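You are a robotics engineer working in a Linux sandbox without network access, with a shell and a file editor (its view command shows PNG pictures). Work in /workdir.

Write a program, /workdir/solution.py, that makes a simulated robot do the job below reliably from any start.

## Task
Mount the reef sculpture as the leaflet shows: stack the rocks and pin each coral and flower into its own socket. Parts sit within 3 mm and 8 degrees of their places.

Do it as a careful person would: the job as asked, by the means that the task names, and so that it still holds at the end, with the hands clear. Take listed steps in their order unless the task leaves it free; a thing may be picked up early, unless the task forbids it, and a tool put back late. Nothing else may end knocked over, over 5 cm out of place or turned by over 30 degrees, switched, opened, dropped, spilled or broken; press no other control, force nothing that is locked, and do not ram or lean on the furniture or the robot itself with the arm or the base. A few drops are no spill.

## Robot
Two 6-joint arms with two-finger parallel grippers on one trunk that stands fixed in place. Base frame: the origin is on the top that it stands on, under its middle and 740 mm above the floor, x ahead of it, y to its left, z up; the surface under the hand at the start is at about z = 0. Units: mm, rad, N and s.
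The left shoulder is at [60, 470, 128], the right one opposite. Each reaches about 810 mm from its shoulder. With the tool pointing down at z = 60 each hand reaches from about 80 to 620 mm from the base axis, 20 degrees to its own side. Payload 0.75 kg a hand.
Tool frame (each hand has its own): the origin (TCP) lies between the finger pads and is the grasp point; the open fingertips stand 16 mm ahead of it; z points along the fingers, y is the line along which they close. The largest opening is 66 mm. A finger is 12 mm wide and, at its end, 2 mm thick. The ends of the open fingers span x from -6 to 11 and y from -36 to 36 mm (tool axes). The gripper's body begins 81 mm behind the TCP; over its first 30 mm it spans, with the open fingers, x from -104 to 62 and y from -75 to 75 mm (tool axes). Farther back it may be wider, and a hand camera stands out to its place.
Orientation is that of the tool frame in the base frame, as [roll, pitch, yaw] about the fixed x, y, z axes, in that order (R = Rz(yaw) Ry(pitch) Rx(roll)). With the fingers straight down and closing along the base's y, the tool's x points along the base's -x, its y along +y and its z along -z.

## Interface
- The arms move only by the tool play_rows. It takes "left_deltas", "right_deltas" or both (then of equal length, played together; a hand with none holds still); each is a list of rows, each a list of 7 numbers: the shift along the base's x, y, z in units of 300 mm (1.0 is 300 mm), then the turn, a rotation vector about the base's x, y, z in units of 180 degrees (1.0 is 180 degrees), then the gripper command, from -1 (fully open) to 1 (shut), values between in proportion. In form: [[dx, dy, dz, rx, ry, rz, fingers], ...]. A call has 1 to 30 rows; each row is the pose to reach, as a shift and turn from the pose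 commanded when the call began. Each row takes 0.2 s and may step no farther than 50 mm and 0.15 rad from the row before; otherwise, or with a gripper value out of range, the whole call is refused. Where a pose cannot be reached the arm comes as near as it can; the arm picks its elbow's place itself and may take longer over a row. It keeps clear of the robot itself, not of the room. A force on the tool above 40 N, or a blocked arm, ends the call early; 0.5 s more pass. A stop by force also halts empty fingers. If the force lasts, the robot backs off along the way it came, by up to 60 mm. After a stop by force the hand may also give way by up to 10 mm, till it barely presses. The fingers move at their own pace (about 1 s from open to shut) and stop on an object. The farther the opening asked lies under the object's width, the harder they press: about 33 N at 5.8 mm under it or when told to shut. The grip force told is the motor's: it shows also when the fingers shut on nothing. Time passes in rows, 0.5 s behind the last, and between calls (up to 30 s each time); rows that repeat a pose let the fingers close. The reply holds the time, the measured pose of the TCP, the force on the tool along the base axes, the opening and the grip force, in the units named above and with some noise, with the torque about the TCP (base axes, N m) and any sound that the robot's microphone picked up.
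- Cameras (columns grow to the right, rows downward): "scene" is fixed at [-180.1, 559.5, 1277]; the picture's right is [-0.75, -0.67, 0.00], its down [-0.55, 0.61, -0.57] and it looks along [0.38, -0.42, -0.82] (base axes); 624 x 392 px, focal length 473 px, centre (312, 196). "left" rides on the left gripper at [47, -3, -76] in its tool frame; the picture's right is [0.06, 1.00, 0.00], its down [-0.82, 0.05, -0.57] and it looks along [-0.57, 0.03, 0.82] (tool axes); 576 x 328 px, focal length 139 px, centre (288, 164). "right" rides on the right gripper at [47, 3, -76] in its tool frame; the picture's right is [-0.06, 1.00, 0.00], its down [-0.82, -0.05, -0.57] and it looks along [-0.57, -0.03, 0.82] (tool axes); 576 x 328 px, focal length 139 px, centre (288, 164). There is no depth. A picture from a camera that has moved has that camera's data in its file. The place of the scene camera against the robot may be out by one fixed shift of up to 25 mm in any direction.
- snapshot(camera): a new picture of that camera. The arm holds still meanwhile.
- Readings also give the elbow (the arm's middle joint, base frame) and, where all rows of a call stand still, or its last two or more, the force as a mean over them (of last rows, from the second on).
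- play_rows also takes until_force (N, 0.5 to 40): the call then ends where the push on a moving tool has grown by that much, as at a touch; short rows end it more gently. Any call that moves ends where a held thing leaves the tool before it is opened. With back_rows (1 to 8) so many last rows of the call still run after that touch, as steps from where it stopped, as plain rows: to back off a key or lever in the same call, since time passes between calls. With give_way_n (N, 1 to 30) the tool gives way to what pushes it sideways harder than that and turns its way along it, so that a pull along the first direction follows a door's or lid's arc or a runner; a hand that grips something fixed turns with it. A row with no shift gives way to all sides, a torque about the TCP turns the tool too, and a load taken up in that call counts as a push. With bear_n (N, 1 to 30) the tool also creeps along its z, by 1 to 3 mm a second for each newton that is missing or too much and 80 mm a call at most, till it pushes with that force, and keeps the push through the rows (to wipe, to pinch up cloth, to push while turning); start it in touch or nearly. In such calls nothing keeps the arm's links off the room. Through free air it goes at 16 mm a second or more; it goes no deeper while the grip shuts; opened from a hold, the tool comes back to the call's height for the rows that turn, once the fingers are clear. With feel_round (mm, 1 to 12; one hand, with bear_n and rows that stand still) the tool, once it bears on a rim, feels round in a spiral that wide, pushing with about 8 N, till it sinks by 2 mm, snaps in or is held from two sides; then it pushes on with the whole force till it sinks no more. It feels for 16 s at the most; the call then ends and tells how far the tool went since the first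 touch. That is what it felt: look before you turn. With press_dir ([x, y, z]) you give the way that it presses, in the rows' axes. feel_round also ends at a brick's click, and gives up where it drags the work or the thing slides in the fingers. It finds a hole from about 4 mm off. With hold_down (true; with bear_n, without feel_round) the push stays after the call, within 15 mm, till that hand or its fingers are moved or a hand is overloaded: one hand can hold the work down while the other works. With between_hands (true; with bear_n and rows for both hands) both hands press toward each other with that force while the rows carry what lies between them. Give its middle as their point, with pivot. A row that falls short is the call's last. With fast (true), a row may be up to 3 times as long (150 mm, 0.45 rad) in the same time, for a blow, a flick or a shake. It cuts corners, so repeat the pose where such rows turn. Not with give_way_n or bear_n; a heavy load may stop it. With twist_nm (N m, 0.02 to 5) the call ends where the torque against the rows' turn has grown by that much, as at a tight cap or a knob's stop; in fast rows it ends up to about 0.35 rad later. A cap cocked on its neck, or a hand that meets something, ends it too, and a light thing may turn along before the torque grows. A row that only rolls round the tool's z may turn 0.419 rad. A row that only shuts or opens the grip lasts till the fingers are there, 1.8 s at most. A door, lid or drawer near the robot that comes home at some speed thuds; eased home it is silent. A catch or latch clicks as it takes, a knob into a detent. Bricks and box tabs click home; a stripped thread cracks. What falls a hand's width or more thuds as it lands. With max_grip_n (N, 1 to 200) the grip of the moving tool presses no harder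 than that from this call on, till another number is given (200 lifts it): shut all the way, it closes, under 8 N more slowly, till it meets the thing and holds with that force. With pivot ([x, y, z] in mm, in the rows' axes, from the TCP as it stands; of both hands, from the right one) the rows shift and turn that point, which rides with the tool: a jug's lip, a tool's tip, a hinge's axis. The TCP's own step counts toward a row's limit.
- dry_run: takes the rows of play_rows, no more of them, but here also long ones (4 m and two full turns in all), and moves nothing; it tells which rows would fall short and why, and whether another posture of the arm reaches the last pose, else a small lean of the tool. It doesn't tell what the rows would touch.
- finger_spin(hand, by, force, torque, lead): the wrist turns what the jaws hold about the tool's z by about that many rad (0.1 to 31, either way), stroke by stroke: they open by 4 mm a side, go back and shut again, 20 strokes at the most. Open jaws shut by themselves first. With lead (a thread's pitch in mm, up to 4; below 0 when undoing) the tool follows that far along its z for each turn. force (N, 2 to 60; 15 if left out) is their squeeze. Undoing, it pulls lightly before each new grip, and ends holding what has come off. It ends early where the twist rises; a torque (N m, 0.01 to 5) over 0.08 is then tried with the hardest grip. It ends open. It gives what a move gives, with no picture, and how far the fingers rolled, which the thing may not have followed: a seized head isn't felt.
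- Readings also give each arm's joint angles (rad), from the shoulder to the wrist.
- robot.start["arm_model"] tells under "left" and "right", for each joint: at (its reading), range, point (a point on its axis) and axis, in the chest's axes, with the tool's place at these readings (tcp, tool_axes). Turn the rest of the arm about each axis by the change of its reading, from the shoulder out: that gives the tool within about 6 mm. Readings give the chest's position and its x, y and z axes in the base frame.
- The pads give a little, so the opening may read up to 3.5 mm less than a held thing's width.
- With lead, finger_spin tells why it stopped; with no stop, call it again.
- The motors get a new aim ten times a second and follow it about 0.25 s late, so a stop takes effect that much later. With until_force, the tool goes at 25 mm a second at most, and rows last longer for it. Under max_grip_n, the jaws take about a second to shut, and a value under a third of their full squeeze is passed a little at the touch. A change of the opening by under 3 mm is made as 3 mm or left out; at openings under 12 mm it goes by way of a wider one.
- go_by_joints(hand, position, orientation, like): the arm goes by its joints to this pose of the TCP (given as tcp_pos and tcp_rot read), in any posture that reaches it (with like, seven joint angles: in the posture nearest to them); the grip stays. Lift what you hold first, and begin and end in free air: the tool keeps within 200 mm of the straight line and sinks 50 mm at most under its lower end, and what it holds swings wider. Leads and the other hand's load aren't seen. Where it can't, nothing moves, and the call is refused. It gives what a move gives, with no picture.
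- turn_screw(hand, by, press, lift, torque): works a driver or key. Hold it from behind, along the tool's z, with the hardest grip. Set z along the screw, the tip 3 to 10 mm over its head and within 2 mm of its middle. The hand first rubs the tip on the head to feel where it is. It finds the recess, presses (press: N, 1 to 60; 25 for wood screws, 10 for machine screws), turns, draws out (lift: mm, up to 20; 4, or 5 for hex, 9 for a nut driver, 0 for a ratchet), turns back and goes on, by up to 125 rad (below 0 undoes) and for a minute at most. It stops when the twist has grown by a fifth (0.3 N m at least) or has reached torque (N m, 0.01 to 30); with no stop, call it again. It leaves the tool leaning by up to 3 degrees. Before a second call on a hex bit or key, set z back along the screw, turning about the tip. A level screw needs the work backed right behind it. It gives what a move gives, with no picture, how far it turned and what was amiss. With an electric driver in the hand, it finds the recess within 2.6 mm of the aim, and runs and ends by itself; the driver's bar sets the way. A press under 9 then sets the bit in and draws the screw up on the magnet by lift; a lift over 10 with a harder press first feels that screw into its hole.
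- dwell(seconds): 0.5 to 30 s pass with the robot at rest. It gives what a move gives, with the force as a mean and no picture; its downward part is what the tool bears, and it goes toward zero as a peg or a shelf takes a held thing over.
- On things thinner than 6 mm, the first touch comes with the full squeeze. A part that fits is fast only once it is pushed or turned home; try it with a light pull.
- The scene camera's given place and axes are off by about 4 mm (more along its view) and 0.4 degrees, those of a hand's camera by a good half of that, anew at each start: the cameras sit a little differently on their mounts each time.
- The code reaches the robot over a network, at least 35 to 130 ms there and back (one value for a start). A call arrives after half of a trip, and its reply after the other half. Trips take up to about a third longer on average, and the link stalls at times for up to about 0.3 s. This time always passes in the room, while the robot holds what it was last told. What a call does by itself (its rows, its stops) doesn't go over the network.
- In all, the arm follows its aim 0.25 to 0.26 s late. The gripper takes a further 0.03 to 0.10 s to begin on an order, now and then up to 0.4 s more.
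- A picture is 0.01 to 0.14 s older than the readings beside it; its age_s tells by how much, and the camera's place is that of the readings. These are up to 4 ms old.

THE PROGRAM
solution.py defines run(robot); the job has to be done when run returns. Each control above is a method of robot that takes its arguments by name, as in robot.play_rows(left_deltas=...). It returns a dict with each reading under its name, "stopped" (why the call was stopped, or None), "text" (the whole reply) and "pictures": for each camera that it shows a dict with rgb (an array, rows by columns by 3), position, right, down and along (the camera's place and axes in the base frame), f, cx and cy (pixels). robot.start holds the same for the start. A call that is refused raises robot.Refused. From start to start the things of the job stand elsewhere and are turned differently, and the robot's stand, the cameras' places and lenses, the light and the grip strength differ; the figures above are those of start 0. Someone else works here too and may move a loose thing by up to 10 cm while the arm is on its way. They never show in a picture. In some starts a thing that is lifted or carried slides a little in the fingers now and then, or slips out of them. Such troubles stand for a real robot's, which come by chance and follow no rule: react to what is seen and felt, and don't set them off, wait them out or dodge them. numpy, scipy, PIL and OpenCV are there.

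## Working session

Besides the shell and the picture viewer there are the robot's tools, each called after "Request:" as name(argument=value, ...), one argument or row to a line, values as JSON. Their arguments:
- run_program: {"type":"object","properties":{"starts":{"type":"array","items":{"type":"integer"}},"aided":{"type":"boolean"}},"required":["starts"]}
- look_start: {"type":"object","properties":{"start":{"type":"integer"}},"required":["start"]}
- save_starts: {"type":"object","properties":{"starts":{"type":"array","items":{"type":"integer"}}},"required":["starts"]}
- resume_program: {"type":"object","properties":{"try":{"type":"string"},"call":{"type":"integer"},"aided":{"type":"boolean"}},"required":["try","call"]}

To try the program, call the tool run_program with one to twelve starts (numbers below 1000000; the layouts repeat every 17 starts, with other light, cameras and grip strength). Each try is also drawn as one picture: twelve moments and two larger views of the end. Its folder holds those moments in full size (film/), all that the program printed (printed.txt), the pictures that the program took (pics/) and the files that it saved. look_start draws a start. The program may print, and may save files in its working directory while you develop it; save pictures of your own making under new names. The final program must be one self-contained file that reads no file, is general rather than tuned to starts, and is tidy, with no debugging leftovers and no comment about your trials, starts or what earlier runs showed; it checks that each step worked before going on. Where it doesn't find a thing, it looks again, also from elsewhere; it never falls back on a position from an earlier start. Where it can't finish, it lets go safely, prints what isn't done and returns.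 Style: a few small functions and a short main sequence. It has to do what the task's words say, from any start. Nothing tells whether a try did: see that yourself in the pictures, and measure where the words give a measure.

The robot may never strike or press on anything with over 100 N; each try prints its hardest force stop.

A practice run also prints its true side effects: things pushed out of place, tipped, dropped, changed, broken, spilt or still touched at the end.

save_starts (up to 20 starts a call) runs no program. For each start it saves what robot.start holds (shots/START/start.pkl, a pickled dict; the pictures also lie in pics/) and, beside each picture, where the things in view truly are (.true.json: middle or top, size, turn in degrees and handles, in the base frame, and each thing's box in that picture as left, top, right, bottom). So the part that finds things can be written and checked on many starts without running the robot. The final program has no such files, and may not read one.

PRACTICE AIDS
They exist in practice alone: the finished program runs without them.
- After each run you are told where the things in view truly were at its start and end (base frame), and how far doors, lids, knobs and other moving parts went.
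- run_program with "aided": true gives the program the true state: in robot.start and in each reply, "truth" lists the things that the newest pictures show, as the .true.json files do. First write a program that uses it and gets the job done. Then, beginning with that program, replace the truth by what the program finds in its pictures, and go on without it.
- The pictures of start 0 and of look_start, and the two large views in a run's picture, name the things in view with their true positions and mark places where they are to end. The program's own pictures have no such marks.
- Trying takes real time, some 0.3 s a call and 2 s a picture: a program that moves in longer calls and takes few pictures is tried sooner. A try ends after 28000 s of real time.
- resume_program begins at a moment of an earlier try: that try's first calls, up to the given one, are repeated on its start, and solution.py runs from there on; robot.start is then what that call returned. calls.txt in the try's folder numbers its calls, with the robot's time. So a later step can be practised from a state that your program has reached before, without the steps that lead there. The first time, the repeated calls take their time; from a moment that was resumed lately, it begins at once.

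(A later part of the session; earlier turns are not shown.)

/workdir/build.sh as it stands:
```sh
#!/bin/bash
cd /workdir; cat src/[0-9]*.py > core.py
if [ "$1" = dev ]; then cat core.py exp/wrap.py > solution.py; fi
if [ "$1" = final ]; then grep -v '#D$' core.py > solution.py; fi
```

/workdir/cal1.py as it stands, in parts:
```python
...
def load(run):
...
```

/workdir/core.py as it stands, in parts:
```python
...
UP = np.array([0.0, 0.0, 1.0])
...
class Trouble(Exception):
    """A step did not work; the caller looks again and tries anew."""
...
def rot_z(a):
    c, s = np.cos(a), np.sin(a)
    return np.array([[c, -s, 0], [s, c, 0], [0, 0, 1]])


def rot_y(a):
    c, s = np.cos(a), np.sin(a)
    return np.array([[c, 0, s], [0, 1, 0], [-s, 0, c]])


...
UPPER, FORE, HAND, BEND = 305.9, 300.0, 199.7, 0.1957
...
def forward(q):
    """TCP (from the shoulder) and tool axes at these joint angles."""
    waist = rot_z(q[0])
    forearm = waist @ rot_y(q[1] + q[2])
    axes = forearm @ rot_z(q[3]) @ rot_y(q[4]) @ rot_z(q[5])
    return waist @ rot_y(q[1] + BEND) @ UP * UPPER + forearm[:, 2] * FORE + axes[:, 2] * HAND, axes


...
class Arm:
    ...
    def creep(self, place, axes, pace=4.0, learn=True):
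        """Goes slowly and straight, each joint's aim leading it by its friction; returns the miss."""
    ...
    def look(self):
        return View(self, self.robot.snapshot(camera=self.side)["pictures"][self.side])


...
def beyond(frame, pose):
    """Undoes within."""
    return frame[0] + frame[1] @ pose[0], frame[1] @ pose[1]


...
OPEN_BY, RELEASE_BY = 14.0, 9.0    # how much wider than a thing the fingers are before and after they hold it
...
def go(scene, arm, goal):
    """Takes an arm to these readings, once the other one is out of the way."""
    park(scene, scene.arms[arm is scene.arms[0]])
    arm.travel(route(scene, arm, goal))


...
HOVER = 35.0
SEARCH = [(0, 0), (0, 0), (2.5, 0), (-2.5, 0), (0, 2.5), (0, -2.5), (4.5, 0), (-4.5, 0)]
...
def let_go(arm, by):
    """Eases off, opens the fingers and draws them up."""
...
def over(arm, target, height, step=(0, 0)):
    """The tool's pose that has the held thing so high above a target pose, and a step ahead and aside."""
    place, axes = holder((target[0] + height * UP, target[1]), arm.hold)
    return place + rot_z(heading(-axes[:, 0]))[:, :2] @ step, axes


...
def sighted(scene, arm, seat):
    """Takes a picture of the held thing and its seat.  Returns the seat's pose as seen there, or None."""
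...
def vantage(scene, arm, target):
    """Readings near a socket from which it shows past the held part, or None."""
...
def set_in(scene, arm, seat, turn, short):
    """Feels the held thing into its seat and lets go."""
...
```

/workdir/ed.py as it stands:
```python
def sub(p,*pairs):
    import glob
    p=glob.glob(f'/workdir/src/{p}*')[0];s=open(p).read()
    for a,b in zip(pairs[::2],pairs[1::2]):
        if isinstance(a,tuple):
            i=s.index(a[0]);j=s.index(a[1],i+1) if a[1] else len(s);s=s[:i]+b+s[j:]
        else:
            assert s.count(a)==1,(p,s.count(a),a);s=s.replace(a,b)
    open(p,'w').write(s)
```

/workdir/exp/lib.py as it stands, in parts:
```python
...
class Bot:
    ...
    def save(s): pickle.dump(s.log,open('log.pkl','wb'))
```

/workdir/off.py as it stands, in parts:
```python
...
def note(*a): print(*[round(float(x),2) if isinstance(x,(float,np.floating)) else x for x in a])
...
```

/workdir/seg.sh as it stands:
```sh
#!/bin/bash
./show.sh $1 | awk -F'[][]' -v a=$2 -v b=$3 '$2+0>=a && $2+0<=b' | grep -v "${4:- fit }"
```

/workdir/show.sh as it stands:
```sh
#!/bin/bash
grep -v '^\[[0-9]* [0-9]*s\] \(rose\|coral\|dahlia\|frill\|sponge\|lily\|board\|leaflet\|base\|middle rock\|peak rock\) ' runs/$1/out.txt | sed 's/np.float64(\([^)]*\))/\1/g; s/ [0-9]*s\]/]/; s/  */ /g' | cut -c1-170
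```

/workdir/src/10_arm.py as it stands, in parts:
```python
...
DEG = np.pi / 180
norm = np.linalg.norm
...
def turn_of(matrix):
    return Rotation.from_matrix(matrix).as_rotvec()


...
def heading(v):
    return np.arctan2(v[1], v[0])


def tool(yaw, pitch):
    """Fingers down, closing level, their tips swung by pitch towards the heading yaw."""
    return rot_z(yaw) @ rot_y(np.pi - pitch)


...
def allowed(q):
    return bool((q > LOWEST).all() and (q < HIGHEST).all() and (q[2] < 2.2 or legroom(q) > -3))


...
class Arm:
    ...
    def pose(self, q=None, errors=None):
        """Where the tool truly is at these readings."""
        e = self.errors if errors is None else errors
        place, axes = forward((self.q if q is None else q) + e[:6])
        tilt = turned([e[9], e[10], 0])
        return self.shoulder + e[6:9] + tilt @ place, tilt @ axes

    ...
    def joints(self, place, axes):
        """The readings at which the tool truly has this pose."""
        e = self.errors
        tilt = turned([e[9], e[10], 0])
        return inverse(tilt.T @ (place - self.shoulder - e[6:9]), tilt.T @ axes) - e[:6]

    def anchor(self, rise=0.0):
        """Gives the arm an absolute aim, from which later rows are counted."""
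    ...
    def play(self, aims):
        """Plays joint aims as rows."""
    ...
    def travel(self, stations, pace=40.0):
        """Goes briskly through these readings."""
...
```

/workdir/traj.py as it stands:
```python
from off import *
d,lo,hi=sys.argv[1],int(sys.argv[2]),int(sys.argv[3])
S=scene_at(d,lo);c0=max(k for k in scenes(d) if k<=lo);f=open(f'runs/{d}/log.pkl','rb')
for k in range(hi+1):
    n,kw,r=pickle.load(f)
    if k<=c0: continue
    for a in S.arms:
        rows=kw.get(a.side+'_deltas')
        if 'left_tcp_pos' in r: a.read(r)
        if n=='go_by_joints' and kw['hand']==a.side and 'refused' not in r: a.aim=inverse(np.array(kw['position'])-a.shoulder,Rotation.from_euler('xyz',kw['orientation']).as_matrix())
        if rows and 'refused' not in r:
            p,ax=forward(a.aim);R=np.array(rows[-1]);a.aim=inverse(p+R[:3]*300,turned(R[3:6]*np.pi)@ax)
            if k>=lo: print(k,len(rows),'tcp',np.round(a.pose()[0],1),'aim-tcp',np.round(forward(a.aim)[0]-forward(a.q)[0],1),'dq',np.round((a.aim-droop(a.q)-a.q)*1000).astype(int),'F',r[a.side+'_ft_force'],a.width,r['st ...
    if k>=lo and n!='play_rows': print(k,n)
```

```bash
cd /workdir && export OMP_NUM_THREADS=1 OPENBLAS_NUM_THREADS=1; cat > be2.py <<'EOF'
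from off import *
np.set_printoptions(precision=2)
H=np.vstack([np.c_[np.load(f'runs/{d}/bench.npy')] for d in sys.argv[1:]])
tag=H[1:,2];q=H[1:,9:15];mv=(q-H[:-1,9:15])*1e3;dq=(H[1:,15:21]-q)*1e3;r=H[1:,21]/500;sg=H[1:,0]
def loads(q):
    p,ax=forward(q);W=rot_z(-q[0]);p=W@p;ax=W@ax;el=UPPER*np.sin(q[1]+BEND);wr=p[0]-HAND*ax[0,2];hand=p[0]-110*ax[0,2]
    fore=rot_y(q[1]+q[2]);a3=fore[:,2];a4=fore@rot_z(q[3])[:,1];arm=ax[:,2]*0.9-0.1*ax[:,0]
    return el/500,(wr-el)/300,hand/500,np.cross(arm,-UP)@a3,np.cross(arm,-UP)@a4
L=np.array([loads(x) for x in q]);one=np.ones(len(q))
for t in (0,1,4):
  print('tag',t)
  for j,feat in ((0,[one,r]),(1,[one,L[:,2]]),(2,[one,L[:,2]*500/300-L[:,0]*500/300]),(3,[one,L[:,3]]),(4,[one,L[:,4]]),(5,[one])):
    for s in (1,-1):
        m=(tag==t)&(s*mv[:,j]>4)
        if m.sum()<6: continue
        X=np.array(feat).T[m];c=np.linalg.lstsq(X,dq[m,j],rcond=None)[0]
        print('  j',j,s,m.sum(),c,'mean',dq[m,j].mean().round(1),'sd',(dq[m,j]-X@c).std().round(1),'feat',X.mean(0)[1:],X.std(0)[1:])
EOF
python be2.py 018_start3 018_start5
```

```text
tag 0
  j 0 1 34 [ 3.8  -2.62] mean 1.5 sd 4.7 feat [0.89] [0.23]
  j 0 -1 29 [-19.44  16.32] mean -5.3 sd 3.7 feat [0.87] [0.18]
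  j 1 1 33 [  4.74 -13.1 ] mean -6.9 sd 5.9 feat [0.89] [0.17]
  j 1 -1 30 [ 10.88 -43.35] mean -18.3 sd 4.1 feat [0.67] [0.19]
  j 2 1 29 [ 3.3  -6.98] mean -4.1 sd 4.4 feat [1.06] [0.04]
  j 2 -1 34 [-75.77  53.34] mean -18.5 sd 9.7 feat [1.07] [0.04]
  j 3 1 31 [  2.39 -11.98] mean 4.9 sd 4.2 feat [-0.21] [0.29]
  j 3 -1 32 [ -1.69 -14.4 ] mean -4.1 sd 4.3 feat [0.16] [0.27]
  j 4 1 39 [ 3.29 -8.92] mean 0.9 sd 3.8 feat [0.27] [0.15]
  j 4 -1 24 [  6.8  -25.26] mean -2.4 sd 7.0 feat [0.36] [0.12]
  j 5 1 33 [3.56] mean 3.6 sd 8.0 feat [] []
  j 5 -1 30 [-6.63] mean -6.6 sd 7.5 feat [] []
tag 1
  j 0 1 8 [-0.22  3.4 ] mean 2.0 sd 4.4 feat [0.65] [0.19]
  j 0 -1 8 [-16.01  10.87] mean -8.2 sd 3.1 feat [0.71] [0.12]
  j 1 1 53 [  5.47 -14.81] mean -5.7 sd 2.5 feat [0.75] [0.2]
  j 2 1 64 [-29.68  28.16] mean 0.0 sd 4.5 feat [1.05] [0.04]
  j 3 1 25 [ -0.59 -21.7 ] mean 6.9 sd 4.6 feat [-0.35] [0.12]
  j 3 -1 27 [  2.44 -24.43] mean -5.0 sd 4.3 feat [0.3] [0.16]
  j 4 -1 64 [ -0.96 -13.73] mean -5.0 sd 5.0 feat [0.29] [0.15]
  j 5 1 30 [3.55] mean 3.5 sd 6.0 feat [] []
  j 5 -1 30 [-7.06] mean -7.1 sd 5.5 feat [] []
tag 4
  j 1 -1 61 [  4.44 -36.62] mean -23.6 sd 2.9 feat [0.77] [0.2]
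  j 2 -1 64 [-27.97   7.96] mean -19.6 sd 5.6 feat [1.05] [0.05]
  j 3 1 30 [ 1.79 -6.46] mean -0.1 sd 3.3 feat [0.29] [0.16]
  j 3 -1 31 [-1.18 -4.45] mean 0.2 sd 4.7 feat [-0.31] [0.14]
  j 4 1 64 [ 0.91 -0.04] mean 0.9 sd 4.9 feat [0.29] [0.15]
  j 5 1 32 [5.7] mean 5.7 sd 6.3 feat [] []
  j 5 -1 28 [-6.83] mean -6.8 sd 5.4 feat [] []
```

```bash
cd /workdir && cat > exp/bench.py <<'EOF'

def friction(q):
    r=norm(forward(q)[0][:2])
    return np.array([4.5,0.021*r,6.5,1,1.2,3])/1000
def droop2(q):
    r=norm(forward(q)[0][:2])
    return np.array([0,-3.6e-5*r,-0.0095,-0.003*np.sin(q[3]),0,0])
def creep2(a,place,axes,pace=4.0,bias=0):
    start,goal=a.q,a.joints(place+bias,axes)
    way=a.joints(place,axes)-start
    lead=droop2(goal)+np.tanh(way/[0.0012,0.003,0.004,0.003,0.003,0.003])*friction(goal)
    steps=np.linspace(start,goal,int(norm(place-a.pose()[0])/pace)+2)+lead
    a.play([*steps[1:],steps[-1]])
def run(robot):
    arms=[Arm(robot,s) for s in ('left','right')]
    out=[];rng=np.random.default_rng(int(abs(robot.start['left_tcp_pos'][0])*10))
    for a in arms: a.anchor()
    def rec(a,i,tag,place,axes):
        p,r=a.pose();out.append(np.r_[a.sign,i,tag,(p-place)@rot_z(a.q[0]),turn_of(r@axes.T),a.q,a.aim,norm(forward(a.q)[0][:2]),a.F])
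    for a in arms:
        rd=a.read
        def read(reply,a=a,rd=rd):
            a.F=reply[a.side+'_ft_force'][2];return rd(reply)
        a.read=read
        for i in range(15):
            while True:
                place=np.array([rng.uniform(230,470),rng.uniform(-150,250)*a.sign,125.]);axes=tool(heading(place-a.shoulder)+rng.uniform(-1,1),rng.uniform(10,50)*DEG)
                q=a.joints(place,axes);h=a.joints(place+35*UP,axes)
                if allowed(q) and allowed(h) and h[2]>0.5 and abs(q[3])<1.2 and q[4]>0.5: break
            side=rot_z(q[0])[:,1]
            for v in rng.permutation(3):
                a.travel([a.joints(place+45*UP+rng.normal(0,15,3)*[1,1,0],axes),a.joints(place+35*UP+side*9*(v==2),axes)])
                bias=np.zeros(3)
                for k,h in enumerate((18,8,0)):
                    goal=place+h*UP+side*(v==2)*(5,2.5,0)[k]
                    creep2(a,goal,axes,bias=bias);rec(a,i,10*v+k,goal,axes)
                    if v: bias-=0.6*(a.pose()[0]-goal)
        a.travel([a.joints(np.array([300,470*a.sign,260.]),tool(0,0))])
    np.save('bench.npy',out)
EOF
cat src/10_arm.py src/20_view.py exp/bench.py | grep -v '#D$' > solution.py
```

```text
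(no output)
```

Request:
run_program(
  starts=[3,6],
  aided=true,
)

```text
start 3: the program ran to its end; ended at 580 s after 364 calls; force stops 0; side effects: none; picture: runs/019_start3/film.png
truly, at the start (base frame, mm): reef base middle [350.0, 60.0, 27.0], turned -90.0 degrees; middle rock middle [445.0, 350.0, 46.0], turned -84.0 degrees; peak rock middle [245.0, 285.0, 39.0], turned -90.0 degrees; pinned rose middle [70.0, -265.0, 17.0], turned 145.0 degrees; pinned tube sponge middle [245.0, 435.0, 32.0], turned 51.0 degrees; pinned dahlia middle [395.0, -240.0, 26.0], turned 114.0 degrees; pinned branch coral middle [372.0, 493.0, 20.0], turned -8.0 degrees; pinned lettuce coral middle [490.0, -373.0, 20.0], turned -129.0 degrees; pinned rose middle [529.0, -194.0, 17.0], turned 97.0 degrees; pinned tube sponge middle [395.0, -165.0, 32.0], turned 67.0 degrees; pinned dahlia middle [325.0, 285.0, 26.0], turned 4.0 degrees; pinned lettuce coral middle [245.0, 360.0, 27.0], turned 98.0 degrees; pinned branch coral middle [478.0, -443.0, 20.0], turned 107.0 degrees; pinned lettuce coral middle [320.0, -315.0, 27.0], turned 20.0 degrees; pinned rose middle [189.0, -247.0, 17.0], turned -55.0 degrees; pinned branch coral middle [302.0, 587.0, 20.0], turned -41.0 degrees
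truly, at the end (base frame, mm): reef base middle [350.0, 60.0, 27.0], turned -90.0 degrees; middle rock middle [445.0, 350.0, 46.0], turned -84.0 degrees; peak rock middle [245.0, 285.0, 39.0], turned -90.0 degrees; pinned rose middle [70.0, -265.0, 17.0], turned 145.0 degrees; pinned tube sponge middle [245.0, 435.0, 32.0], turned 51.0 degrees; pinned dahlia middle [395.0, -240.0, 26.0], turned 114.0 degrees; pinned branch coral middle [372.0, 493.0, 20.0], turned -8.0 degrees; pinned lettuce coral middle [490.0, -373.0, 20.0], turned -129.0 degrees; pinned rose middle [529.0, -194.0, 17.0], turned 97.0 degrees; pinned tube sponge middle [395.0, -165.0, 32.0], turned 67.0 degrees; pinned dahlia middle [325.0, 285.0, 26.0], turned 4.0 degrees; pinned lettuce coral middle [245.0, 360.0, 27.0], turned 98.0 degrees; pinned branch coral middle [478.0, -443.0, 20.0], turned 107.0 degrees; pinned lettuce coral middle [320.0, -315.0, 27.0], turned 20.0 degrees; pinned rose middle [189.0, -247.0, 17.0], turned -55.0 degrees; pinned branch coral middle [302.0, 587.0, 20.0], turned -41.0 degrees

start 6: the program ran to its end; ended at 574 s after 364 calls; force stops 0; side effects: none; picture: runs/019_start6/film.png
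truly, at the start (base frame, mm): reef base middle [350.0, -40.0, 27.0], turned -90.0 degrees; middle rock middle [445.0, 250.0, 46.0], turned -84.0 degrees; peak rock middle [245.0, 185.0, 39.0], turned -90.0 degrees; pinned rose middle [197.0, -512.0, 17.0], turned 51.0 degrees; pinned tube sponge middle [171.0, 334.0, 25.0], turned -23.0 degrees; pinned dahlia middle [320.0, -340.0, 26.0], turned 127.0 degrees; pinned branch coral middle [364.0, 528.0, 20.0], turned -94.0 degrees; pinned lettuce coral middle [470.0, -415.0, 27.0], turned -58.0 degrees; pinned rose middle [601.0, -435.0, 17.0], turned -107.0 degrees; pinned tube sponge middle [322.0, -544.0, 25.0], turned 75.0 degrees; pinned dahlia middle [325.0, 185.0, 26.0], turned 4.0 degrees; pinned lettuce coral middle [245.0, 260.0, 27.0], turned 98.0 degrees; pinned branch coral middle [390.0, -532.0, 20.0], turned -19.0 degrees; pinned lettuce coral middle [462.0, -525.0, 20.0], turned -110.0 degrees; pinned rose middle [245.0, -340.0, 24.0], turned -168.0 degrees; pinned branch coral middle [279.0, 476.0, 20.0], turned -49.0 degrees
truly, at the end (base frame, mm): reef base middle [350.0, -40.0, 27.0], turned -90.0 degrees; middle rock middle [445.0, 250.0, 46.0], turned -84.0 degrees; peak rock middle [245.0, 185.0, 39.0], turned -90.0 degrees; pinned rose middle [197.0, -512.0, 17.0], turned 51.0 degrees; pinned tube sponge middle [171.0, 334.0, 25.0], turned -23.0 degrees; pinned dahlia middle [320.0, -340.0, 26.0], turned 127.0 degrees; pinned branch coral middle [364.0, 528.0, 20.0], turned -94.0 degrees; pinned lettuce coral middle [470.0, -415.0, 27.0], turned -58.0 degrees; pinned rose middle [601.0, -435.0, 17.0], turned -107.0 degrees; pinned tube sponge middle [322.0, -544.0, 25.0], turned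 75.0 degrees; pinned dahlia middle [325.0, 185.0, 26.0], turned 4.0 degrees; pinned lettuce coral middle [245.0, 260.0, 27.0], turned 98.0 degrees; pinned branch coral middle [390.0, -532.0, 20.0], turned -19.0 degrees; pinned lettuce coral middle [462.0, -525.0, 20.0], turned -110.0 degrees; pinned rose middle [245.0, -340.0, 24.0], turned -168.0 degrees; pinned branch coral middle [279.0, 476.0, 20.0], turned -49.0 degrees
```

```bash
cd /workdir && export OMP_NUM_THREADS=1 OPENBLAS_NUM_THREADS=1; cat > be.py <<'EOF'
from off import *
np.set_printoptions(precision=2)
H=np.vstack([np.load(f'runs/{d}/bench.npy') for d in sys.argv[1:]])
for t in np.unique(H[:,2]):
    X=H[H[:,2]==t];print(int(t),'mean',X[:,3:6].mean(0),'sd',X[:,3:6].std(0),'max',abs(X[:,3:6]).max(0),'lat>1.2',(norm(X[:,3:5],axis=1)>1.2).mean().round(2),'turn',(X[:,6:9].std(0)/DEG))
EOF
python be.py 019_start3 019_start6
```

```text
0 mean [-0.02 -0.26 -0.15] sd [0.49 1.05 1.55] max [1.29 2.62 4.1 ] lat>1.2 0.38 turn [0.31 0.3  0.22]
1 mean [-0.06 -0.23  0.12] sd [0.56 0.92 1.26] max [1.45 3.19 4.4 ] lat>1.2 0.28 turn [0.26 0.27 0.23]
2 mean [-0.02 -0.21  0.36] sd [0.54 0.9  1.03] max [1.27 2.97 4.  ] lat>1.2 0.25 turn [0.22 0.28 0.24]
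10 mean [-0.14 -0.11 -0.09] sd [0.46 0.93 1.49] max [1.37 1.93 5.1 ] lat>1.2 0.27 turn [0.29 0.28 0.22]
11 mean [-0.05 -0.06  0.05] sd [0.46 0.68 1.71] max [1.35 1.48 6.8 ] lat>1.2 0.08 turn [0.22 0.27 0.18]
12 mean [0.03 0.03 0.21] sd [0.52 0.72 1.  ] max [1.51 1.54 3.1 ] lat>1.2 0.17 turn [0.24 0.28 0.17]
20 mean [-0.05  0.21 -0.38] sd [0.59 0.95 1.52] max [1.26 2.02 3.2 ] lat>1.2 0.37 turn [0.3  0.26 0.22]
21 mean [0.09 0.06 0.44] sd [0.4  0.7  1.26] max [0.87 1.45 3.7 ] lat>1.2 0.17 turn [0.23 0.27 0.21]
22 mean [-0.04  0.04  0.24] sd [0.55 0.6  1.21] max [1.27 1.61 4.5 ] lat>1.2 0.12 turn [0.24 0.27 0.21]
```

```bash
cd /workdir && export OMP_NUM_THREADS=1 OPENBLAS_NUM_THREADS=1; cat > be3.py <<'EOF'
from off import *
np.set_printoptions(precision=1)
H=np.vstack([np.load(f'runs/{d}/bench.npy') for d in sys.argv[1:]])
G=H.reshape(-1,3,H.shape[1])
for g in sorted(G,key=lambda g:-abs(g[:,5]).max())[:22]:
    print(int(g[0,2]),'r',g[0,21].round(),'q2',g[2,11].round(2),'z',g[:,5],'rad',g[:,3],'dq1',np.diff(g[:,10])*1e3,'dq2',np.diff(g[:,11])*1e3,'lag1',(g[:,16]-g[:,10])*1e3,'lag2',(g[:,17]-g[:,11])*1e3,'F',g[:,22])
print('F',np.percentile(H[:,22],[0,5,50,95,100]))
EOF
python be3.py 019_start3 019_start6
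```

```text
10 r 628.0 q2 0.77 z [ 4.5 -6.8  1.5] rad [ 0.2 -1.4 -1.5] dq1 [ 0.4 -0.4] dq2 [68.5 -0.3] lag1 [-20.1 -31.2 -26.3] lag2 [13.7 -7.5 -3.6] F [ 1.5 -2.6 -1.2]
10 r 586.0 q2 0.88 z [ 5.1 -4.  -1.7] rad [0.1 0.  0.1] dq1 [-0.7  0.8] dq2 [64.3 17.6] lag1 [-22.5 -20.9 -19.9] lag2 [10.  -6.1 -4.9] F [2.1 2.  2. ]
10 r 583.0 q2 1.0 z [-2.8  4.5  1.1] rad [-0.8  0.   0.6] dq1 [-0.4  3.3] dq2 [10.1 32. ] lag1 [-32.5 -16.1  -7.5] lag2 [-7.4  3.   0.5] F [1.6 2.9 2. ]
20 r 616.0 q2 1.04 z [-0.4 -0.   4.5] rad [-1.  -0.1 -0.2] dq1 [7.3 1.3] dq2 [19.2  9.4] lag1 [ -7.4  -9.6 -13.7] lag2 [-6.5 -3.4  7.4] F [2.4 2.6 2. ]
10 r 557.0 q2 1.1 z [-2.5  4.4  1. ] rad [-0.5  0.8 -0.3] dq1 [ 0.7 -0.3] dq2 [10.2 38.4] lag1 [-35.8 -26.8 -16.8] lag2 [-3.4  8.9  3.1] F [0.4 2.  1.9]
0 r 578.0 q2 1.24 z [ 0.3 -4.4  4. ] rad [ 0.5 -1.   0.6] dq1 [15.1 -0.3] dq2 [22.2  1.1] lag1 [-29.5 -15.6 -16. ] lag2 [ 3.  -0.3 12.7] F [ 1.6 -0.6  2.4]
0 r 472.0 q2 1.78 z [4.1 0.8 0.6] rad [ 0.4  0.  -0.3] dq1 [12.6  9.1] dq2 [29.6 16.9] lag1 [-11.2  -6.4  -6.2] lag2 [ 8.5 -0.7 -2. ] F [2.  2.4 1.8]
20 r 590.0 q2 0.96 z [-2.9 -0.2 -3.8] rad [ 0.   0.3 -1.3] dq1 [-2.8  0.3] dq2 [30.1 36.9] lag1 [-39.1 -36.6 -32.2] lag2 [ -0.6  -2.9 -13.7] F [1.8 1.4 1.3]
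20 r 568.0 q2 1.32 z [-1.2  3.7 -0.8] rad [-0.2 -0.4 -0.6] dq1 [-0.1  9.1] dq2 [19.  27.1] lag1 [-37.  -11.2  -6.9] lag2 [ 3.   4.7 -1.8] F [1.1 1.6 3.4]
20 r 672.0 q2 0.96 z [-2.  -1.3  3.7] rad [-0.1 -0.4  0.3] dq1 [ 0.  -0.7] dq2 [32.4 15.3] lag1 [-44.5 -34.3 -11.3] lag2 [ 4.9 -5.5 -5.5] F [0.8 0.6 3.3]
10 r 583.0 q2 1.04 z [ 1.4 -3.5  1.7] rad [-0.7 -0.7  0.3] dq1 [ 8.9 -1.5] dq2 [32.9 13.9] lag1 [ -8.2 -10.2 -18.8] lag2 [-4.9 -8.9 -9.7] F [2.1 0.5 1.8]
0 r 590.0 q2 0.99 z [-3.4  0.9  2.1] rad [-0.9 -0.6  0. ] dq1 [-1.5  1.3] dq2 [22.5 21.3] lag1 [-37.5 -31.  -18.1] lag2 [-5.8  3.   4.9] F [1.1 0.7 1.7]
10 r 673.0 q2 0.98 z [-1.3  3.4 -2.8] rad [-0.1 -0.2 -1.3] dq1 [-2.4  4. ] dq2 [25.3 39.5] lag1 [-43.  -24.   -6.2] lag2 [  4.6   2.3 -14.8] F [0.4 1.6 2.6]
20 r 627.0 q2 0.78 z [-3.2 -0.1 -1.7] rad [ 0.   0.5 -0.5] dq1 [-1.4 -3.1] dq2 [25.7 37. ] lag1 [-41.5 -41.6 -40.1] lag2 [ 0.3  4.8 -2.2] F [0.8 1.7 0.3]
0 r 586.0 q2 0.87 z [3.2 1.1 1.1] rad [0.1 0.3 0.2] dq1 [-3.1 -1. ] dq2 [46.  28.5] lag1 [-31.8 -32.9 -26.3] lag2 [11.6  2.8  1.5] F [1.7 1.9 1.5]
20 r 537.0 q2 1.34 z [-2.3  3.2 -0.9] rad [ 0.8  0.7 -0.1] dq1 [-0.1  5.7] dq2 [16.  32.8] lag1 [-37.  -16.3  -8.3] lag2 [ 4.5 10.1 -0.4] F [0.3 2.1 2.9]
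20 r 556.0 q2 1.09 z [-3.1  3.1  0.4] rad [-1.1 -0.2  0.8] dq1 [-0.9  6.7] dq2 [15.3 24.5] lag1 [-33.2 -18.5 -10.6] lag2 [-7.4 -3.5 -1.5] F [0.8 2.5 1.4]
10 r 533.0 q2 1.18 z [-1.7 -1.1  3.1] rad [ 0.9 -0.5 -0.3] dq1 [-2.2  0.2] dq2 [35.2 12.8] lag1 [-39.6 -35.8 -20. ] lag2 [7.5 0.7 5.1] F [1.  1.1 0.9]
20 r 585.0 q2 0.86 z [-2.2 -0.6  3.1] rad [ 1.  -0.4  0.4] dq1 [-12.1   1.6] dq2 [49.9 12.3] lag1 [-44.8 -37.7 -32.4] lag2 [11.7 -0.2 11.2] F [2.3 0.8 0.9]
20 r 566.0 q2 1.51 z [ 3.1 -1.7 -0.3] rad [ 0.9 -0.8 -1. ] dq1 [11.3  6.3] dq2 [30.9 13.2] lag1 [-14.2  -8.4  -5.8] lag2 [ 3.2 -1.6 -4.5] F [1.2 2.8 2.3]
20 r 658.0 q2 0.7 z [-3.   2.8 -0.8] rad [-0.5 -0.5 -0.2] dq1 [-7.  -2.6] dq2 [28.3 43.2] lag1 [-43.  -38.7 -37.1] lag2 [ 0.3  4.4 -4.1] F [0.9 1.3 1.3]
0 r 584.0 q2 0.87 z [-2.7 -3.  -3. ] rad [0.5 0.9 0.5] dq1 [-2.2 -2.9] dq2 [37.8 31.8] lag1 [-44.6 -44.4 -41.7] lag2 [9.3 8.4 3.6] F [1.8 1.2 2.1]
F [-2.6  0.5  2.   3.   3.8]
```

```bash
cd /workdir && cat > e1.py <<'EOF'
from ed import sub
sub('10',
 'FRICTION = np.array([4.0, 8.5, 7.5, 1.0, 1.5, 4.0]) / 1000    # how far a joint trails its aim\n','',
 ('def droop(q):','class Arm:'),'''def droop(q):
    """How far the joints' aim has to lead them to bear the arm's weight."""
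    return np.array([0, -0.036 * norm(forward(q)[0][:2]), -9.5, -3 * np.sin(q[3]), 0, 0]) / 1000


def friction(q, way):
    """How far the joints trail their aim when they have turned this way."""
    return np.tanh(way / [1.2, 3, 4, 3, 3, 3] * 1000) * [4.5, 0.021 * norm(forward(q)[0][:2]), 6.5, 1, 1.2, 3] / 1000


''',
 'self.lead, self.way = np.zeros(6), np.zeros(6)','self.bias = np.zeros(3)    # what slow moves have learnt to add to their goal',
 'self.aim, self.lead = self.q + droop(self.q), np.zeros(6)','self.aim = self.q + droop(self.q)',
 '        self.lead = np.zeros(6)\n','        self.bias = np.zeros(3)\n',
 ('    def creep(','    def has_failed'),'''    def creep(self, place, axes, pace=4.0):
        """Goes slowly and straight, each joint's aim leading it by its friction; returns the miss."""
        goal = self.joints(place + self.bias, axes)
        lead = droop(goal) + friction(goal, self.joints(place, axes) - self.q)
        length = max(norm(place - self.pose()[0]), 100 * norm(turn_of(axes @ self.pose()[1].T)))
        steps = np.linspace(self.q, goal, int(length / pace) + 2) + lead
        self.play([*steps[1:], steps[-1]])
        return self.pose()[0] - place

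    def settle(self, place, axes, within=1.0):
        """Comes down to a pose in legs, each making up for the miss of the last; returns the miss."""
        high = self.pose()[0][2] - place[2]
        for rest in [rest for rest in (0.5 * high, 0.2 * high) if rest > 3] + [0, 0, 0]:
            miss = self.creep(place + min(rest, self.pose()[0][2] - place[2]) * UP, axes)
            if not rest and norm(miss[:2]) < within and miss[2] < 2 * within:
                break
            self.bias -= np.clip(miss, -4, 4) * [0.6, 0.6, 0.4]
        return self.pose()[0] - place

''',
 'self.play([self.q + droop(self.q) + self.lead] * 2)','self.play([self.q + droop(self.q)] * 2)')
sub('70',
 '''    arm.settle(place + 20 * UP, axes, 1.5)
    arm.failed.append(arm.joints(place, axes))
    if norm(arm.settle(place, axes, 0.9)) > 4:
''','''    arm.settle(place + 20 * UP, axes, 2.0)
    arm.failed.append(arm.joints(place, axes))
    miss = arm.settle(place, axes)
    if norm(miss[:2]) > 4 or miss[2] > 4:
''',
 ('def lower(','def let_go'),'''def lower(arm, place, axes):
    """Lowers the tool gently to a pose; returns by how much it is held up."""
    short = arm.creep(place, axes, 2.5)[2]
    return short if short < 1 else arm.creep(place - 4 * UP, axes, 2.5)[2] - 4


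''',
 'arm.creep(place + HOVER * UP, axes, 5.0, learn=False)','arm.creep(place + HOVER * UP, axes, 5.0)',
 ('def sight_seat(','def put_down'),'''def set_in(scene, arm, seat, turn, short):
    """Brings the held thing over its seat, sights the seat from there, feels the thing in and lets go."""
    def target():
        return beyond(seen or seat.pose, (0 * UP, rot_z(turn)))

    def lowered_to(height):
        return height + lower(arm, *over(arm, target(), height, step))

    thing, seen = arm.held, None
    above = arm.joints(*over(arm, target(), thing.entry + 34))
    aside = vantage(scene, arm, target()) if isinstance(thing, Part) else None
    go(scene, arm, above if aside is None else aside)
    seen = sighted(scene, arm, seat)
    if abs(above - arm.q).max() > 0.04:
        go(scene, arm, above)
    for step in SEARCH:
        if seen or scene.fresh:
            arm.settle(*over(arm, target(), thing.entry + 17), 2.0)
        seen = sighted(scene, arm, seat) or seen
        if not (seen or scene.fresh):
            raise Trouble(f"the place of the {seat.name} is not where it was")
        arm.settle(*over(arm, target(), thing.entry + 4, step))
        note("      over", step, arm.pose()[0] - over(arm, target(), 0, step)[0])  #D
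        if lowered_to(thing.entry - 7) < thing.entry - 3 and lowered_to(short) < thing.entry - 5:
            note("      in", arm.pose()[0] - over(arm, target(), short, step)[0])  #D
            thing.pose = target()
            return let_go(arm, RELEASE_BY)
        note("      held up", arm.pose()[0] - over(arm, target(), 0, step)[0])  #D
        arm.look()  #D
        arm.bias = np.zeros(3)
        arm.creep(*over(arm, target(), thing.entry + 28, step))
    raise Trouble(f"the {thing.name} does not go in")


''',
 'arm.settle(place + 8 * UP, axes, 1.5)','arm.settle(place + 8 * UP, axes, 2.0)')
sub('90','arm.creep(place + 25 * UP, axes, 6.0, learn=False)','arm.creep(place + 25 * UP, axes, 6.0)')
EOF
python e1.py; grep -n "learn\|\.lead\|\.way" src/*.py; ./build.sh; ./seg.sh 016_start2 0 5000 | grep -n "TROUBLE\|=====\|short" | head -80
```

```text
src/10_arm.py:132:        self.bias = np.zeros(3)    # what slow moves have learnt to add to their goal
src/50_scene.py:65:    def learn_kit(self, views):
src/50_scene.py:115:            self.learn_kit(views)
2:[100] ===== middle rock base [ 0. 0. 32.8]
16:[146] ===== peak rock middle rock [ 0. 0. 37.]
30:[187] ===== rose base [ 85.6 34.3 -13. ]
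56:[270] TROUBLE the right arm was stopped: stopped in row 14 (right hand): the force on the tool passed its limit at 43 N (the readings are from after the stop); the comman
68:[347] ===== frill base [ 85.6 -34.3 -13. ]
88:[402] ===== coral base [ 52.9 -90. -13. ]
106:[443] ===== sponge base [ 52.9 90. -13. ]
128:[506] TROUBLE the sponge does not sit right
130:[605] ===== sponge base [ 52.9 90. -13. ]
134:[620] TROUBLE the fingers do not get to the sponge
136:[719] ===== sponge base [ 52.9 90. -13. ]
140:[735] TROUBLE the fingers do not get to the sponge
142:[834] ===== dahlia base [ 0. -111. -13.]
157:[872] ===== dahlia base [ 0. 111. -13.]
172:[910] ===== frill base [-52.9 90. -13. ]
187:[948] ===== sponge base [-52.9 -90. -13. ]
202:[985] ===== rose base [-85.6 -34.3 -13. ]
220:[1031] ===== coral base [-85.6 34.3 -13. ]
235:[1069] ===== coral middle rock [ 43.8 -35.8 -13. ]
251:[1118] ===== dahlia middle rock [ 43.8 35.8 -13. ]
266:[1152] ===== rose middle rock [ 0. -64.1 -13. ]
281:[1187] ===== sponge middle rock [ 0. 64.1 -13. ]
296:[1222] ===== rose middle rock [-43.8 35.8 -13. ]
311:[1260] ===== frill middle rock [-43.8 -35.8 -13. ]
326:[1296] ===== lily peak rock [ 0. 0. -13.]
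342:[1339] ===== sponge base [ 52.9 90. -13. ]
350:[1369] ===== sponge base [ 52.9 90. -13. ]
393:[1457] TROUBLE out of place: rose
394:[1557] ===== rose base [ 85.6 34.3 -13. ]
396:[1563] TROUBLE the rose cannot be gripped where it is
398:[1663] ===== rose base [ 85.6 34.3 -13. ]
457:[1812] TROUBLE out of place: dahlia
459:[1912] ===== dahlia middle rock [ 43.8 35.8 -13. ]
463:[1929] TROUBLE the fingers do not get to the dahlia
```

```bash
cd /workdir && export OMP_NUM_THREADS=1 OPENBLAS_NUM_THREADS=1; ./seg.sh 016_start2 187 402 XXX; python traj.py 016_start2 262 274
```

```text
[187] seated peak rock True [ 0.9 -0.1 -0.1] [ 0.1 -0.1 0.1]
[187] ===== rose base [ 85.6 34.3 -13. ]
[194] rose [(0.86, 0), (0.64, 58), (0.63, 58), (0.63, 58)]
[194] examined rose True [ 525. -552.4 0. ] 0 48
[194] grip rose right score 7.39 pick 7.66 hold 12.0
[196] fit rose 0.91 [0.1 0.3 0. ] [-0. 0. 0.]
[203] at grip [-0.4 0.2 -1.5]
[207] fit rose 0.92 [ 0.4 0.3 -0.4] [-0.3 0.6 0. ]
[207] hold [ 0.4 0.2 -0.4] [ 0.3 0.6 -0.1] 32.2
[207] seat plan 2.84 (0.17453292519943295, 0.0)
[209] fit rose 0.8 [ 0.5 0.2 -0.3] [-0.3 -0.4 0. ]
[209] hold [ 0.5 0.3 -0.3] [ 0.3 -0.4 -0.1] 32.2
[209] ring True [ 0.5 0.1 -0. ]
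[214] fit rose 0.91 [ 0.7 -0. 0. ] [-0.4 -0.9 -0. ]
[214] hold [0.7 0.1 0. ] [ 0.3 -0.9 -0.1] 32.2
[214] ring False None
[217] over (0, 0) [ 0.4 -0.6 21.7]
[220] fit rose 0.92 [ 5.1 -0.2 3.1] [-0.4 -2.5 -0. ]
[220] hold [5.1 0.6 3.1] [ 0.3 -2.5 -0.1] 32.2
[223] over (0, 0) [ 0.3 0.3 19. ]
[226] fit rose 0.92 [ 3.5 -0.1 3.1] [-0.3 -3.3 -0. ]
[226] hold [3.5 0.4 3.1] [ 0.3 -3.3 -0.1] 32.2
[231] over (2.5, 0) [-0.5 0.2 22.5]
[234] fit rose 0.89 [ 5.3 -0.1 4.2] [-0.2 -4.4 0. ]
[234] hold [5.2 0.7 4.2] [ 0.2 -4.4 -0.2] 32.2
[238] over (-2.5, 0) [-0.6 -0.9 23.7]
[241] fit rose 0.84 [5.2 0.1 4.6] [-0.2 -4.7 0.1]
[241] hold [5.1 0.8 4.6] [ 0.1 -4.6 -0.2] 32.2
[247] over (0, 2.5) [ -5.1 -10.8 9.9]
[249] then [ -4.3 -10.2 9.7]
[252] fit rose 0.8 [ 1.8 -0.3 3.9] [-0.2 -4.2 -0.1]
[252] hold [1.9 0.1 3.9] [ 0.1 -4.2 -0.1] 32.2
[257] over (0, -2.5) [-13.6 -16.6 13.7]
[259] then [-13.1 -16.5 13.6]
[262] fit rose 0.81 [ 1.8 -0.5 4.4] [-0.1 -4.2 -0. ]
[262] hold [ 1.9 -0.2 4.4] [ 0.1 -4.2 -0.1] 31.8
[267] over (4.5, 0) [-32.7 -33.9 11.8]
[270] TROUBLE the right arm was stopped: stopped in row 14 (right hand): the force on the tool passed its limit at 43 N (the readings are from after the stop); the comman
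[321] seat plan 2.39 (3.6651914291880923, 0.0)
[324] fit rose 0.92 [-0.9 0.2 8.7] [ 0.1 -0.8 0. ]
[324] hold [0.9 0.3 8.7] [-0.1 -0.8 -0.1] 31.5
[324] ring True [ 0.1 -0.2 0. ]
[329] fit rose 0.92 [-0.9 0.2 3.5] [0.1 0.2 0. ]
[329] hold [0.8 0.3 3.5] [-0.1 0.2 -0. ] 31.5
[329] ring False None
[332] over (0, 0) [-0.3 -0.4 19.9]
[335] fit rose 0.9 [ 1.6 -0.1 2.4] [ 0.1 -1.3 0. ]
[335] hold [-1.5 -0.7 2.4] [-0.1 -1.3 -0.1] 31.5
[339] over (0, 0) [ 0.1 0.2 16.9]
[341] then [1. 0.4 7.7]
[343] in [0.8 0.4 2.6]
[347] fit rose 0.75 [-1.5 1.6 -1. ] [0.1 0. 0. ]
[347] seated rose True [-1.4 1.7 -1. ]
[347] ===== frill base [ 85.6 -34.3 -13. ]
[354] frill [(0.88, 0)]
[354] examined frill True [ 190.9 -515.6 -0.6] 0 121
[354] grip frill right score 6.89 pick 5.05 hold 30.0
[356] fit frill 0.86 [0.1 0.1 0.1] [-0. 0. -0.]
[362] at grip [-0.5 0. -0.3]
[366] fit frill 0.91 [0.5 0.3 0.6] [ 0.2 -0.3 -0. ]
[366] hold [-0.5 0.3 0.6] [-0.2 -0.3 0.1] 31.5
[366] seat plan 6.12 (2.443460952792061, 0.0)
[368] fit frill 0.84 [ 0.8 0.6 -3.3] [ 0.6 -1.6 0. ]
[368] hold [-1. -0. -3.3] [-0.5 -1.6 0.3] 31.5
[368] ring True [-0.3 0.6 0. ]
[371] fit frill 0.84 [ 0.5 0. -0.3] [ 0.1 -0.5 0. ]
[371] hold [-0.4 0.3 -0.3] [-0.1 -0.5 0.1] 31.5
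[371] ring False None
[374] over (0, 0) [-0.1 0.2 17.2]
[376] then [ 0.9 2.1 12.9]
[379] fit frill 0.85 [ 0.2 0. -0.2] [ 0.1 -0.2 -0. ]
[379] hold [-0.1 0.1 -0.2] [-0.1 -0.2 0. ] 31.5
[384] over (0, 0) [-0.4 0.8 18.2]
[387] fit frill 0.85 [ 2.4 -0.1 2.6] [-0.1 0.1 0. ]
[387] hold [-1.8 1.7 2.6] [ 0.1 0.1 -0. ] 31.5
[394] over (2.5, 0) [ 0.2 -0.6 12.9]
[396] then [-1.1 -0.4 4.7]
[398] in [-1.4 -0.3 1.6]
[402] fit frill 0.9 [0.3 0.1 1.6] [-0. -0. 0.]
[402] seated frill True [0.3 0.1 1.6]
[402] ===== coral base [ 52.9 -90. -13. ]
262 snapshot
263 10 tcp [414.9 -39.3  97.8] aim-tcp [-14.   -3.1 -21.8] dq [15 59 13  4 44 -7] F [11.5, 9.8, 17.9] 31.5 
264 11 tcp [402.9 -43.1  94.2] aim-tcp [ -7.7   3.5 -20. ] dq [ 16  75 -28  -3  24   2] F [4.5, 1.6, 22.0] 31.5 
265 13 tcp [400.7 -46.   94. ] aim-tcp [  0.3   0.3 -22.4] dq [  4  53  21 -12 -19  -2] F [0.4, -0.8, 25.4] 31.5 
266 14 tcp [403.8 -46.3  93. ] aim-tcp [  1.2  -0.1 -24.8] dq [  2  74 -11 -10  -2   0] F [-7.8, -9.2, 23.3] 31.5 
267 14 tcp [402.9 -48.4  92.8] aim-tcp [  1.5  -0.2 -27. ] dq [  2  63  16 -13 -21   1] F [-5.4, -6.3, 25.6] 31.5 
268 21 tcp [403.9 -48.5  92.4] aim-tcp [  2.6   0.5 -38.5] dq [  2  91   0 -15 -24  -4] F [-5.0, -7.2, 36.1] 31.5 
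269 14 tcp [405.3 -48.1  94.6] aim-tcp [  1.2  -0.  -43.4] dq [  2  76  48 -14 -49   4] F [-0.6, -1.8, 12.0] 31.5 stopped in row 14 (right hand): the force on the tool passed its limit at 43 N (the readings are from after the stop); the commanded pose is now the measured one
270 go_by_joints
271 7 tcp [400.6 -53.6 117. ] aim-tcp [ 1.5 -1.  22.7] dq [ -4  24 -80   8  48  15] F [5.0, 6.0, -1.2] 31.5 
272 5 tcp [363.  -95.6 181.1] aim-tcp [-2.6 -1.1 16.3] dq [  1 -11   3   5   8   9] F [7.6, 8.1, 2.3] 31.5 
273 14 tcp [ 301.7 -469.7  260.8] aim-tcp [-1.1 -0.3  4.3] dq [ 1 -6  8 -3 -3  2] F [4.0, 1.3, 3.1] 31.5 
274 10 tcp [161.1 220.  172.4] aim-tcp [-1.7 -1.5  2.2] dq [ -8   6   5  -1   2 -10] F [0.6, 1.5, 0.2] 66.1 
```

```bash
cd /workdir && export OMP_NUM_THREADS=1 OPENBLAS_NUM_THREADS=1; ./seg.sh 016_start2 1395 1930 XXX | cut -c1-120; cat > tr.py <<'EOF'
from off import *
d=sys.argv[1];calls=[int(x) for x in sys.argv[3:]];f=open(f'runs/{d}/log.pkl','rb')
for k in range(max(calls)+1):
    n,kw,r=pickle.load(f)
    if k in calls: print(k,n,[(t['name'][7:12],*np.round(t['centre']).astype(int).tolist()) for t in r.get('truth') or [] if sys.argv[2] in t['name']])
EOF
python tr.py 016_start2 rose 347 1457 1563
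```

```text
[1396] over (0, 0) [-0.1 0.1 15.5]
[1398] then [-0.5 -1.6 6.6]
[1400] in [-1.2 -2.1 0.3]
[1404] fit sponge 0.91 [-0.1 0.2 -0.2] [ 0.1 -0. 0. ]
[1404] seated sponge True [-0.1 0.2 -0.2]
[1457] fit rose 0.83 [-0.1 0.4 -0.3] [-0.2 -0. -0. ]
[1457] seated rose True [-0.1 0.4 -0.3]
[1457] fit coral 0.7 [-0.1 0.4 -0.3] [0.1 0.1 0. ]
[1457] seated coral True [-0.1 0.4 -0.3]
[1457] fit sponge 0.87 [-0.5 -0.3 -0.3] [-0.1 0.1 -0. ]
[1457] seated sponge True [-0.5 -0.3 -0.3]
[1457] fit frill 0.83 [ 0.2 0.2 -0.6] [0.1 0. 0. ]
[1457] seated frill True [ 0.2 0.2 -0.6]
[1457] fit dahlia 0.86 [0.1 0.5 0.3] [-0. 0. -0.]
[1457] seated dahlia True [0.1 0.5 0.3]
[1457] fit dahlia 0.76 [0.4 0.6 0.1] [ 0.1 -0. 0. ]
[1457] seated dahlia True [0.5 0.6 0.1]
[1457] fit coral 0.75 [ 0.2 -0.1 0.2] [ 0. -0. 0.]
[1457] seated coral True [ 0.2 -0.1 0.2]
[1457] fit sponge 0.81 [-0.1 0.2 -0. ] [-0. -0.1 -0. ]
[1457] seated sponge True [-0.1 0.2 -0. ]
[1457] fit frill 0.9 [0.1 0. 0.4] [-0.1 -0. -0. ]
[1457] seated frill True [0.1 0. 0.4]
[1457] fit rose 0.61 [-2.7 1.5 3.5] [-0.3 0.3 -0. ]
[1457] seated rose True [-2.7 1.6 3.6]
[1457] fit frill 0.9 [-1.3 0.3 -0.5] [-0. 0.5 -0. ]
[1457] seated frill True [-1.3 0.3 -0.5]
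[1457] fit rose 0.87 [0.3 0.3 0.1] [ 0.3 -0.2 -0. ]
[1457] seated rose True [0.3 0.3 0.1]
[1457] fit rose 0.78 [-0.7 -0.6 0.8] [-0.1 0.1 0. ]
[1457] seated rose True [-0.7 -0.6 0.8]
[1457] fit sponge 0.81 [ 0.9 0.2 -0.1] [ 0. -0.2 0. ]
[1457] seated sponge True [ 0.9 0.1 -0.1]
[1457] fit coral 0.77 [-0.1 -1.4 0.2] [-0.3 0.1 0. ]
[1457] seated coral True [-0.2 -1.4 0.2]
[1457] fit dahlia 0.82 [ 0.8 -0.9 0.7] [-0. 0. 0.]
[1457] seated dahlia True [ 0.8 -0.9 0.7]
[1457] covered 0.0 False
[1457] covered 0.0 False
[1457] covered 0.0 False
[1457] covered 0.0 False
[1457] covered 0.0 False
[1457] covered 0.0 False
[1457] covered 0.0 False
[1457] covered 0.0 False
[1457] covered 0.0 False
[1457] covered 0.0 False
[1457] covered 0.0 False
[1457] covered 0.0 False
[1457] TROUBLE out of place: rose
[1557] ===== rose base [ 85.6 34.3 -13. ]
[1563] examined rose True [416.7 -21.7 44.7] 58 39
[1563] TROUBLE the rose cannot be gripped where it is
[1663] dropped
[1663] ===== rose base [ 85.6 34.3 -13. ]
[1669] rose [(0.76, 58), (0.73, 58), (0.73, 58), (0.72, 58)]
[1669] examined rose True [415.4 -20.7 43.4] 58 36
[1669] grip rose left score -6.78 pick -5.43 hold 60.0
[1672] fit rose 0.84 [ 0.5 -3.6 -0.3] [-3.9 -0.7 2.5]
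[1686] at grip [-0.5 0. 1.8]
[1690] fit rose 0.81 [ 1.9 -0.1 -0.1] [ 0.2 -4. -0.3]
[1690] hold [ 1. 0.3 -1.6] [ 0.1 -4. 0.3] 32.5
[1690] seat plan -1.82 (4.1887902047863905, 0.0)
[1692] fit rose 0.79 [-0.3 -0.4 -0.2] [-0.4 0.7 -0. ]
[1692] hold [-0.2 0.4 -0.2] [ 0.2 0.7 -0.3] 32.5
[1692] ring True [-2.9 -2.9 0. ]
[1696] fit rose 0.71 [ 0.8 -0. -0.1] [-0.3 -1.5 -0. ]
[1696] hold [-0.4 -0.7 -0.1] [ 0.1 -1.5 -0.2] 32.5
[1696] ring True [-3.3 -2.5 0. ]
[1702] over (0, 0) [-0.4 -0.4 14.5]
[1704] then [ 0.3 -0.8 9.3]
[1707] fit rose 0.64 [-0.1 -0.1 0.1] [-0. 0.4 0. ]
[1707] hold [-0. 0.2 0.1] [ 0. 0.4 -0. ] 32.5
[1708] over (0, 0) [-0.6 0.2 18.5]
[1711] fit rose 0.7 [1.9 0. 4.7] [ 0.1 -0.9 -0. ]
[1711] hold [-0.9 -1.7 4.8] [-0. -0.9 0. ] 32.5
[1718] over (2.5, 0) [-0.6 -0.3 15. ]
[1720] then [ 0.9 -0.8 11.4]
[1723] fit rose 0.63 [-0.1 -0.1 0.5] [ 0. -0.4 0. ]
[1723] hold [0. 0.2 0.5] [-0. -0.4 0. ] 32.5
[1728] over (-2.5, 0) [ 0.1 -0.1 16.9]
[1730] then [ 0.7 -1.9 14.5]
[1733] fit rose 0.65 [0.4 0. 1.3] [ 0.1 -0.3 0. ]
[1733] hold [-0.2 -0.4 1.3] [-0.1 -0.3 0.1] 32.5
[1738] over (0, 2.5) [-0.3 -0.8 18.2]
[1741] fit rose 0.66 [1.4 0.1 4.6] [ 0.2 -0.1 0. ]
[1741] hold [-0.6 -1.2 4.6] [-0.1 -0.1 0.1] 32.5
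[1744] over (0, -2.5) [ 0.2 0.2 15.7]
[1746] then [ 1.9 -1. 13.6]
[1749] fit rose 0.68 [-0.1 -0. 1.1] [ 0. -0.7 0. ]
[1749] hold [0. 0.1 1. ] [-0. -0.7 0. ] 32.5
[1752] over (4.5, 0) [ 0.4 0.5 16. ]
[1753] then [ 0.4 -0.2 5.6]
[1755] in [0.7 0.2 1.8]
[1759] fit rose 0.81 [-1. -0.1 2. ] [-0.1 -0.1 -0. ]
[1759] seated rose True [-1. -0. 2.]
[1812] fit rose 0.83 [-1.6 0.7 0.8] [-0.2 0.1 -0. ]
[1812] seated rose True [-1.6 0.7 0.8]
[1812] fit coral 0.7 [-1.4 0.6 1.1] [0.2 0.4 0. ]
[1812] seated coral True [-1.4 0.6 1.1]
[1812] fit sponge 0.87 [-2.8 -0.5 0.3] [-0. 0.5 0. ]
[1812] seated sponge True [-2.8 -0.4 0.4]
[1812] fit frill 0.85 [-0.7 0. 0.7] [0.2 0.2 0. ]
[1812] seated frill True [-0.7 0.1 0.7]
[1812] fit dahlia 0.86 [-2. -0.6 1.4] [-0.1 0.1 0. ]
[1812] seated dahlia True [-2. -0.5 1.4]
[1812] fit dahlia 0.77 [-0.4 -0. 1.7] [-0. 0.1 0. ]
[1812] seated dahlia True [-0.4 -0. 1.7]
[1812] fit coral 0.75 [-2.5 -1.2 1. ] [-0.3 0.5 0. ]
[1812] seated coral True [-2.5 -1.2 1. ]
[1812] fit sponge 0.82 [-1.1 -0.7 1.4] [-0.2 0.2 0. ]
[1812] seated sponge True [-1.1 -0.7 1.5]
[1812] fit frill 0.91 [-2.1 -1.3 1.2] [-0.2 0.4 0. ]
[1812] seated frill True [-2.1 -1.3 1.2]
[1812] fit rose 0.85 [-1.4 -0.3 1.7] [0.1 0.2 0. ]
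[1812] seated rose True [-1.4 -0.3 1.8]
[1812] fit frill 0.9 [-3.4 -0.1 0.4] [-0. 0.8 0. ]
[1812] seated frill True [-3.4 -0.1 0.4]
[1812] fit rose 0.89 [-1. -0.2 1.1] [ 0.3 0. -0. ]
[1812] seated rose True [-1. -0.2 1.1]
[1812] fit rose 0.77 [-2.8 -1.3 1.5] [-0.2 0.2 0. ]
[1812] seated rose True [-2.8 -1.3 1.5]
[1812] fit sponge 0.79 [-0.2 -0.5 1.2] [-0.1 0. 0. ]
[1812] seated sponge True [-0.2 -0.5 1.2]
[1812] fit coral 0.75 [-2.5 -2.1 0.9] [-0.4 0.6 0. ]
[1812] seated coral True [-2.5 -2.1 0.9]
[1812] fit dahlia 0.76 [-5.7 -1.3 6. ] [-0. 0.1 0. ]
[1812] seated dahlia True [-5.7 -1.2 6. ]
[1812] covered 0.0 False
[1812] covered 0.0 False
[1812] covered 0.0 False
[1812] covered 0.0 False
[1812] covered 0.0 False
[1812] covered 0.0 False
[1812] covered 0.0 False
[1812] covered 0.0 False
[1812] covered 0.0 False
[1812] covered 0.0 False
[1812] covered 0.0 False
[1812] covered 0.0 False
[1812] TROUBLE out of place: dahlia
[1912] dropped
[1912] ===== dahlia middle rock [ 43.8 35.8 -13. ]
[1918] dahlia [(0.79, 58), (0.79, 58), (0.77, 58), (0.76, 0)]
[1918] examined dahlia True [389.7 9.8 78.2] 58 -100
[1918] grip dahlia right score -10.82 pick -11.69 hold 50.0
[1921] fit dahlia 0.78 [ 3.5 -4.1 1.6] [-8.1 -4.7 5.9]
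[1929] TROUBLE the fingers do not get to the dahlia
347 snapshot [('rose', 264, -552, 17), ('rose', 427, -5, 53), ('rose', 440, -548, 17)]
1457 snapshot [('rose', 349, -104, 79), ('rose', 427, -5, 53), ('rose', 264, -74, 46)]
1563 snapshot [('rose', 349, -104, 79), ('rose', 427, -5, 53), ('rose', 264, -74, 46)]
```

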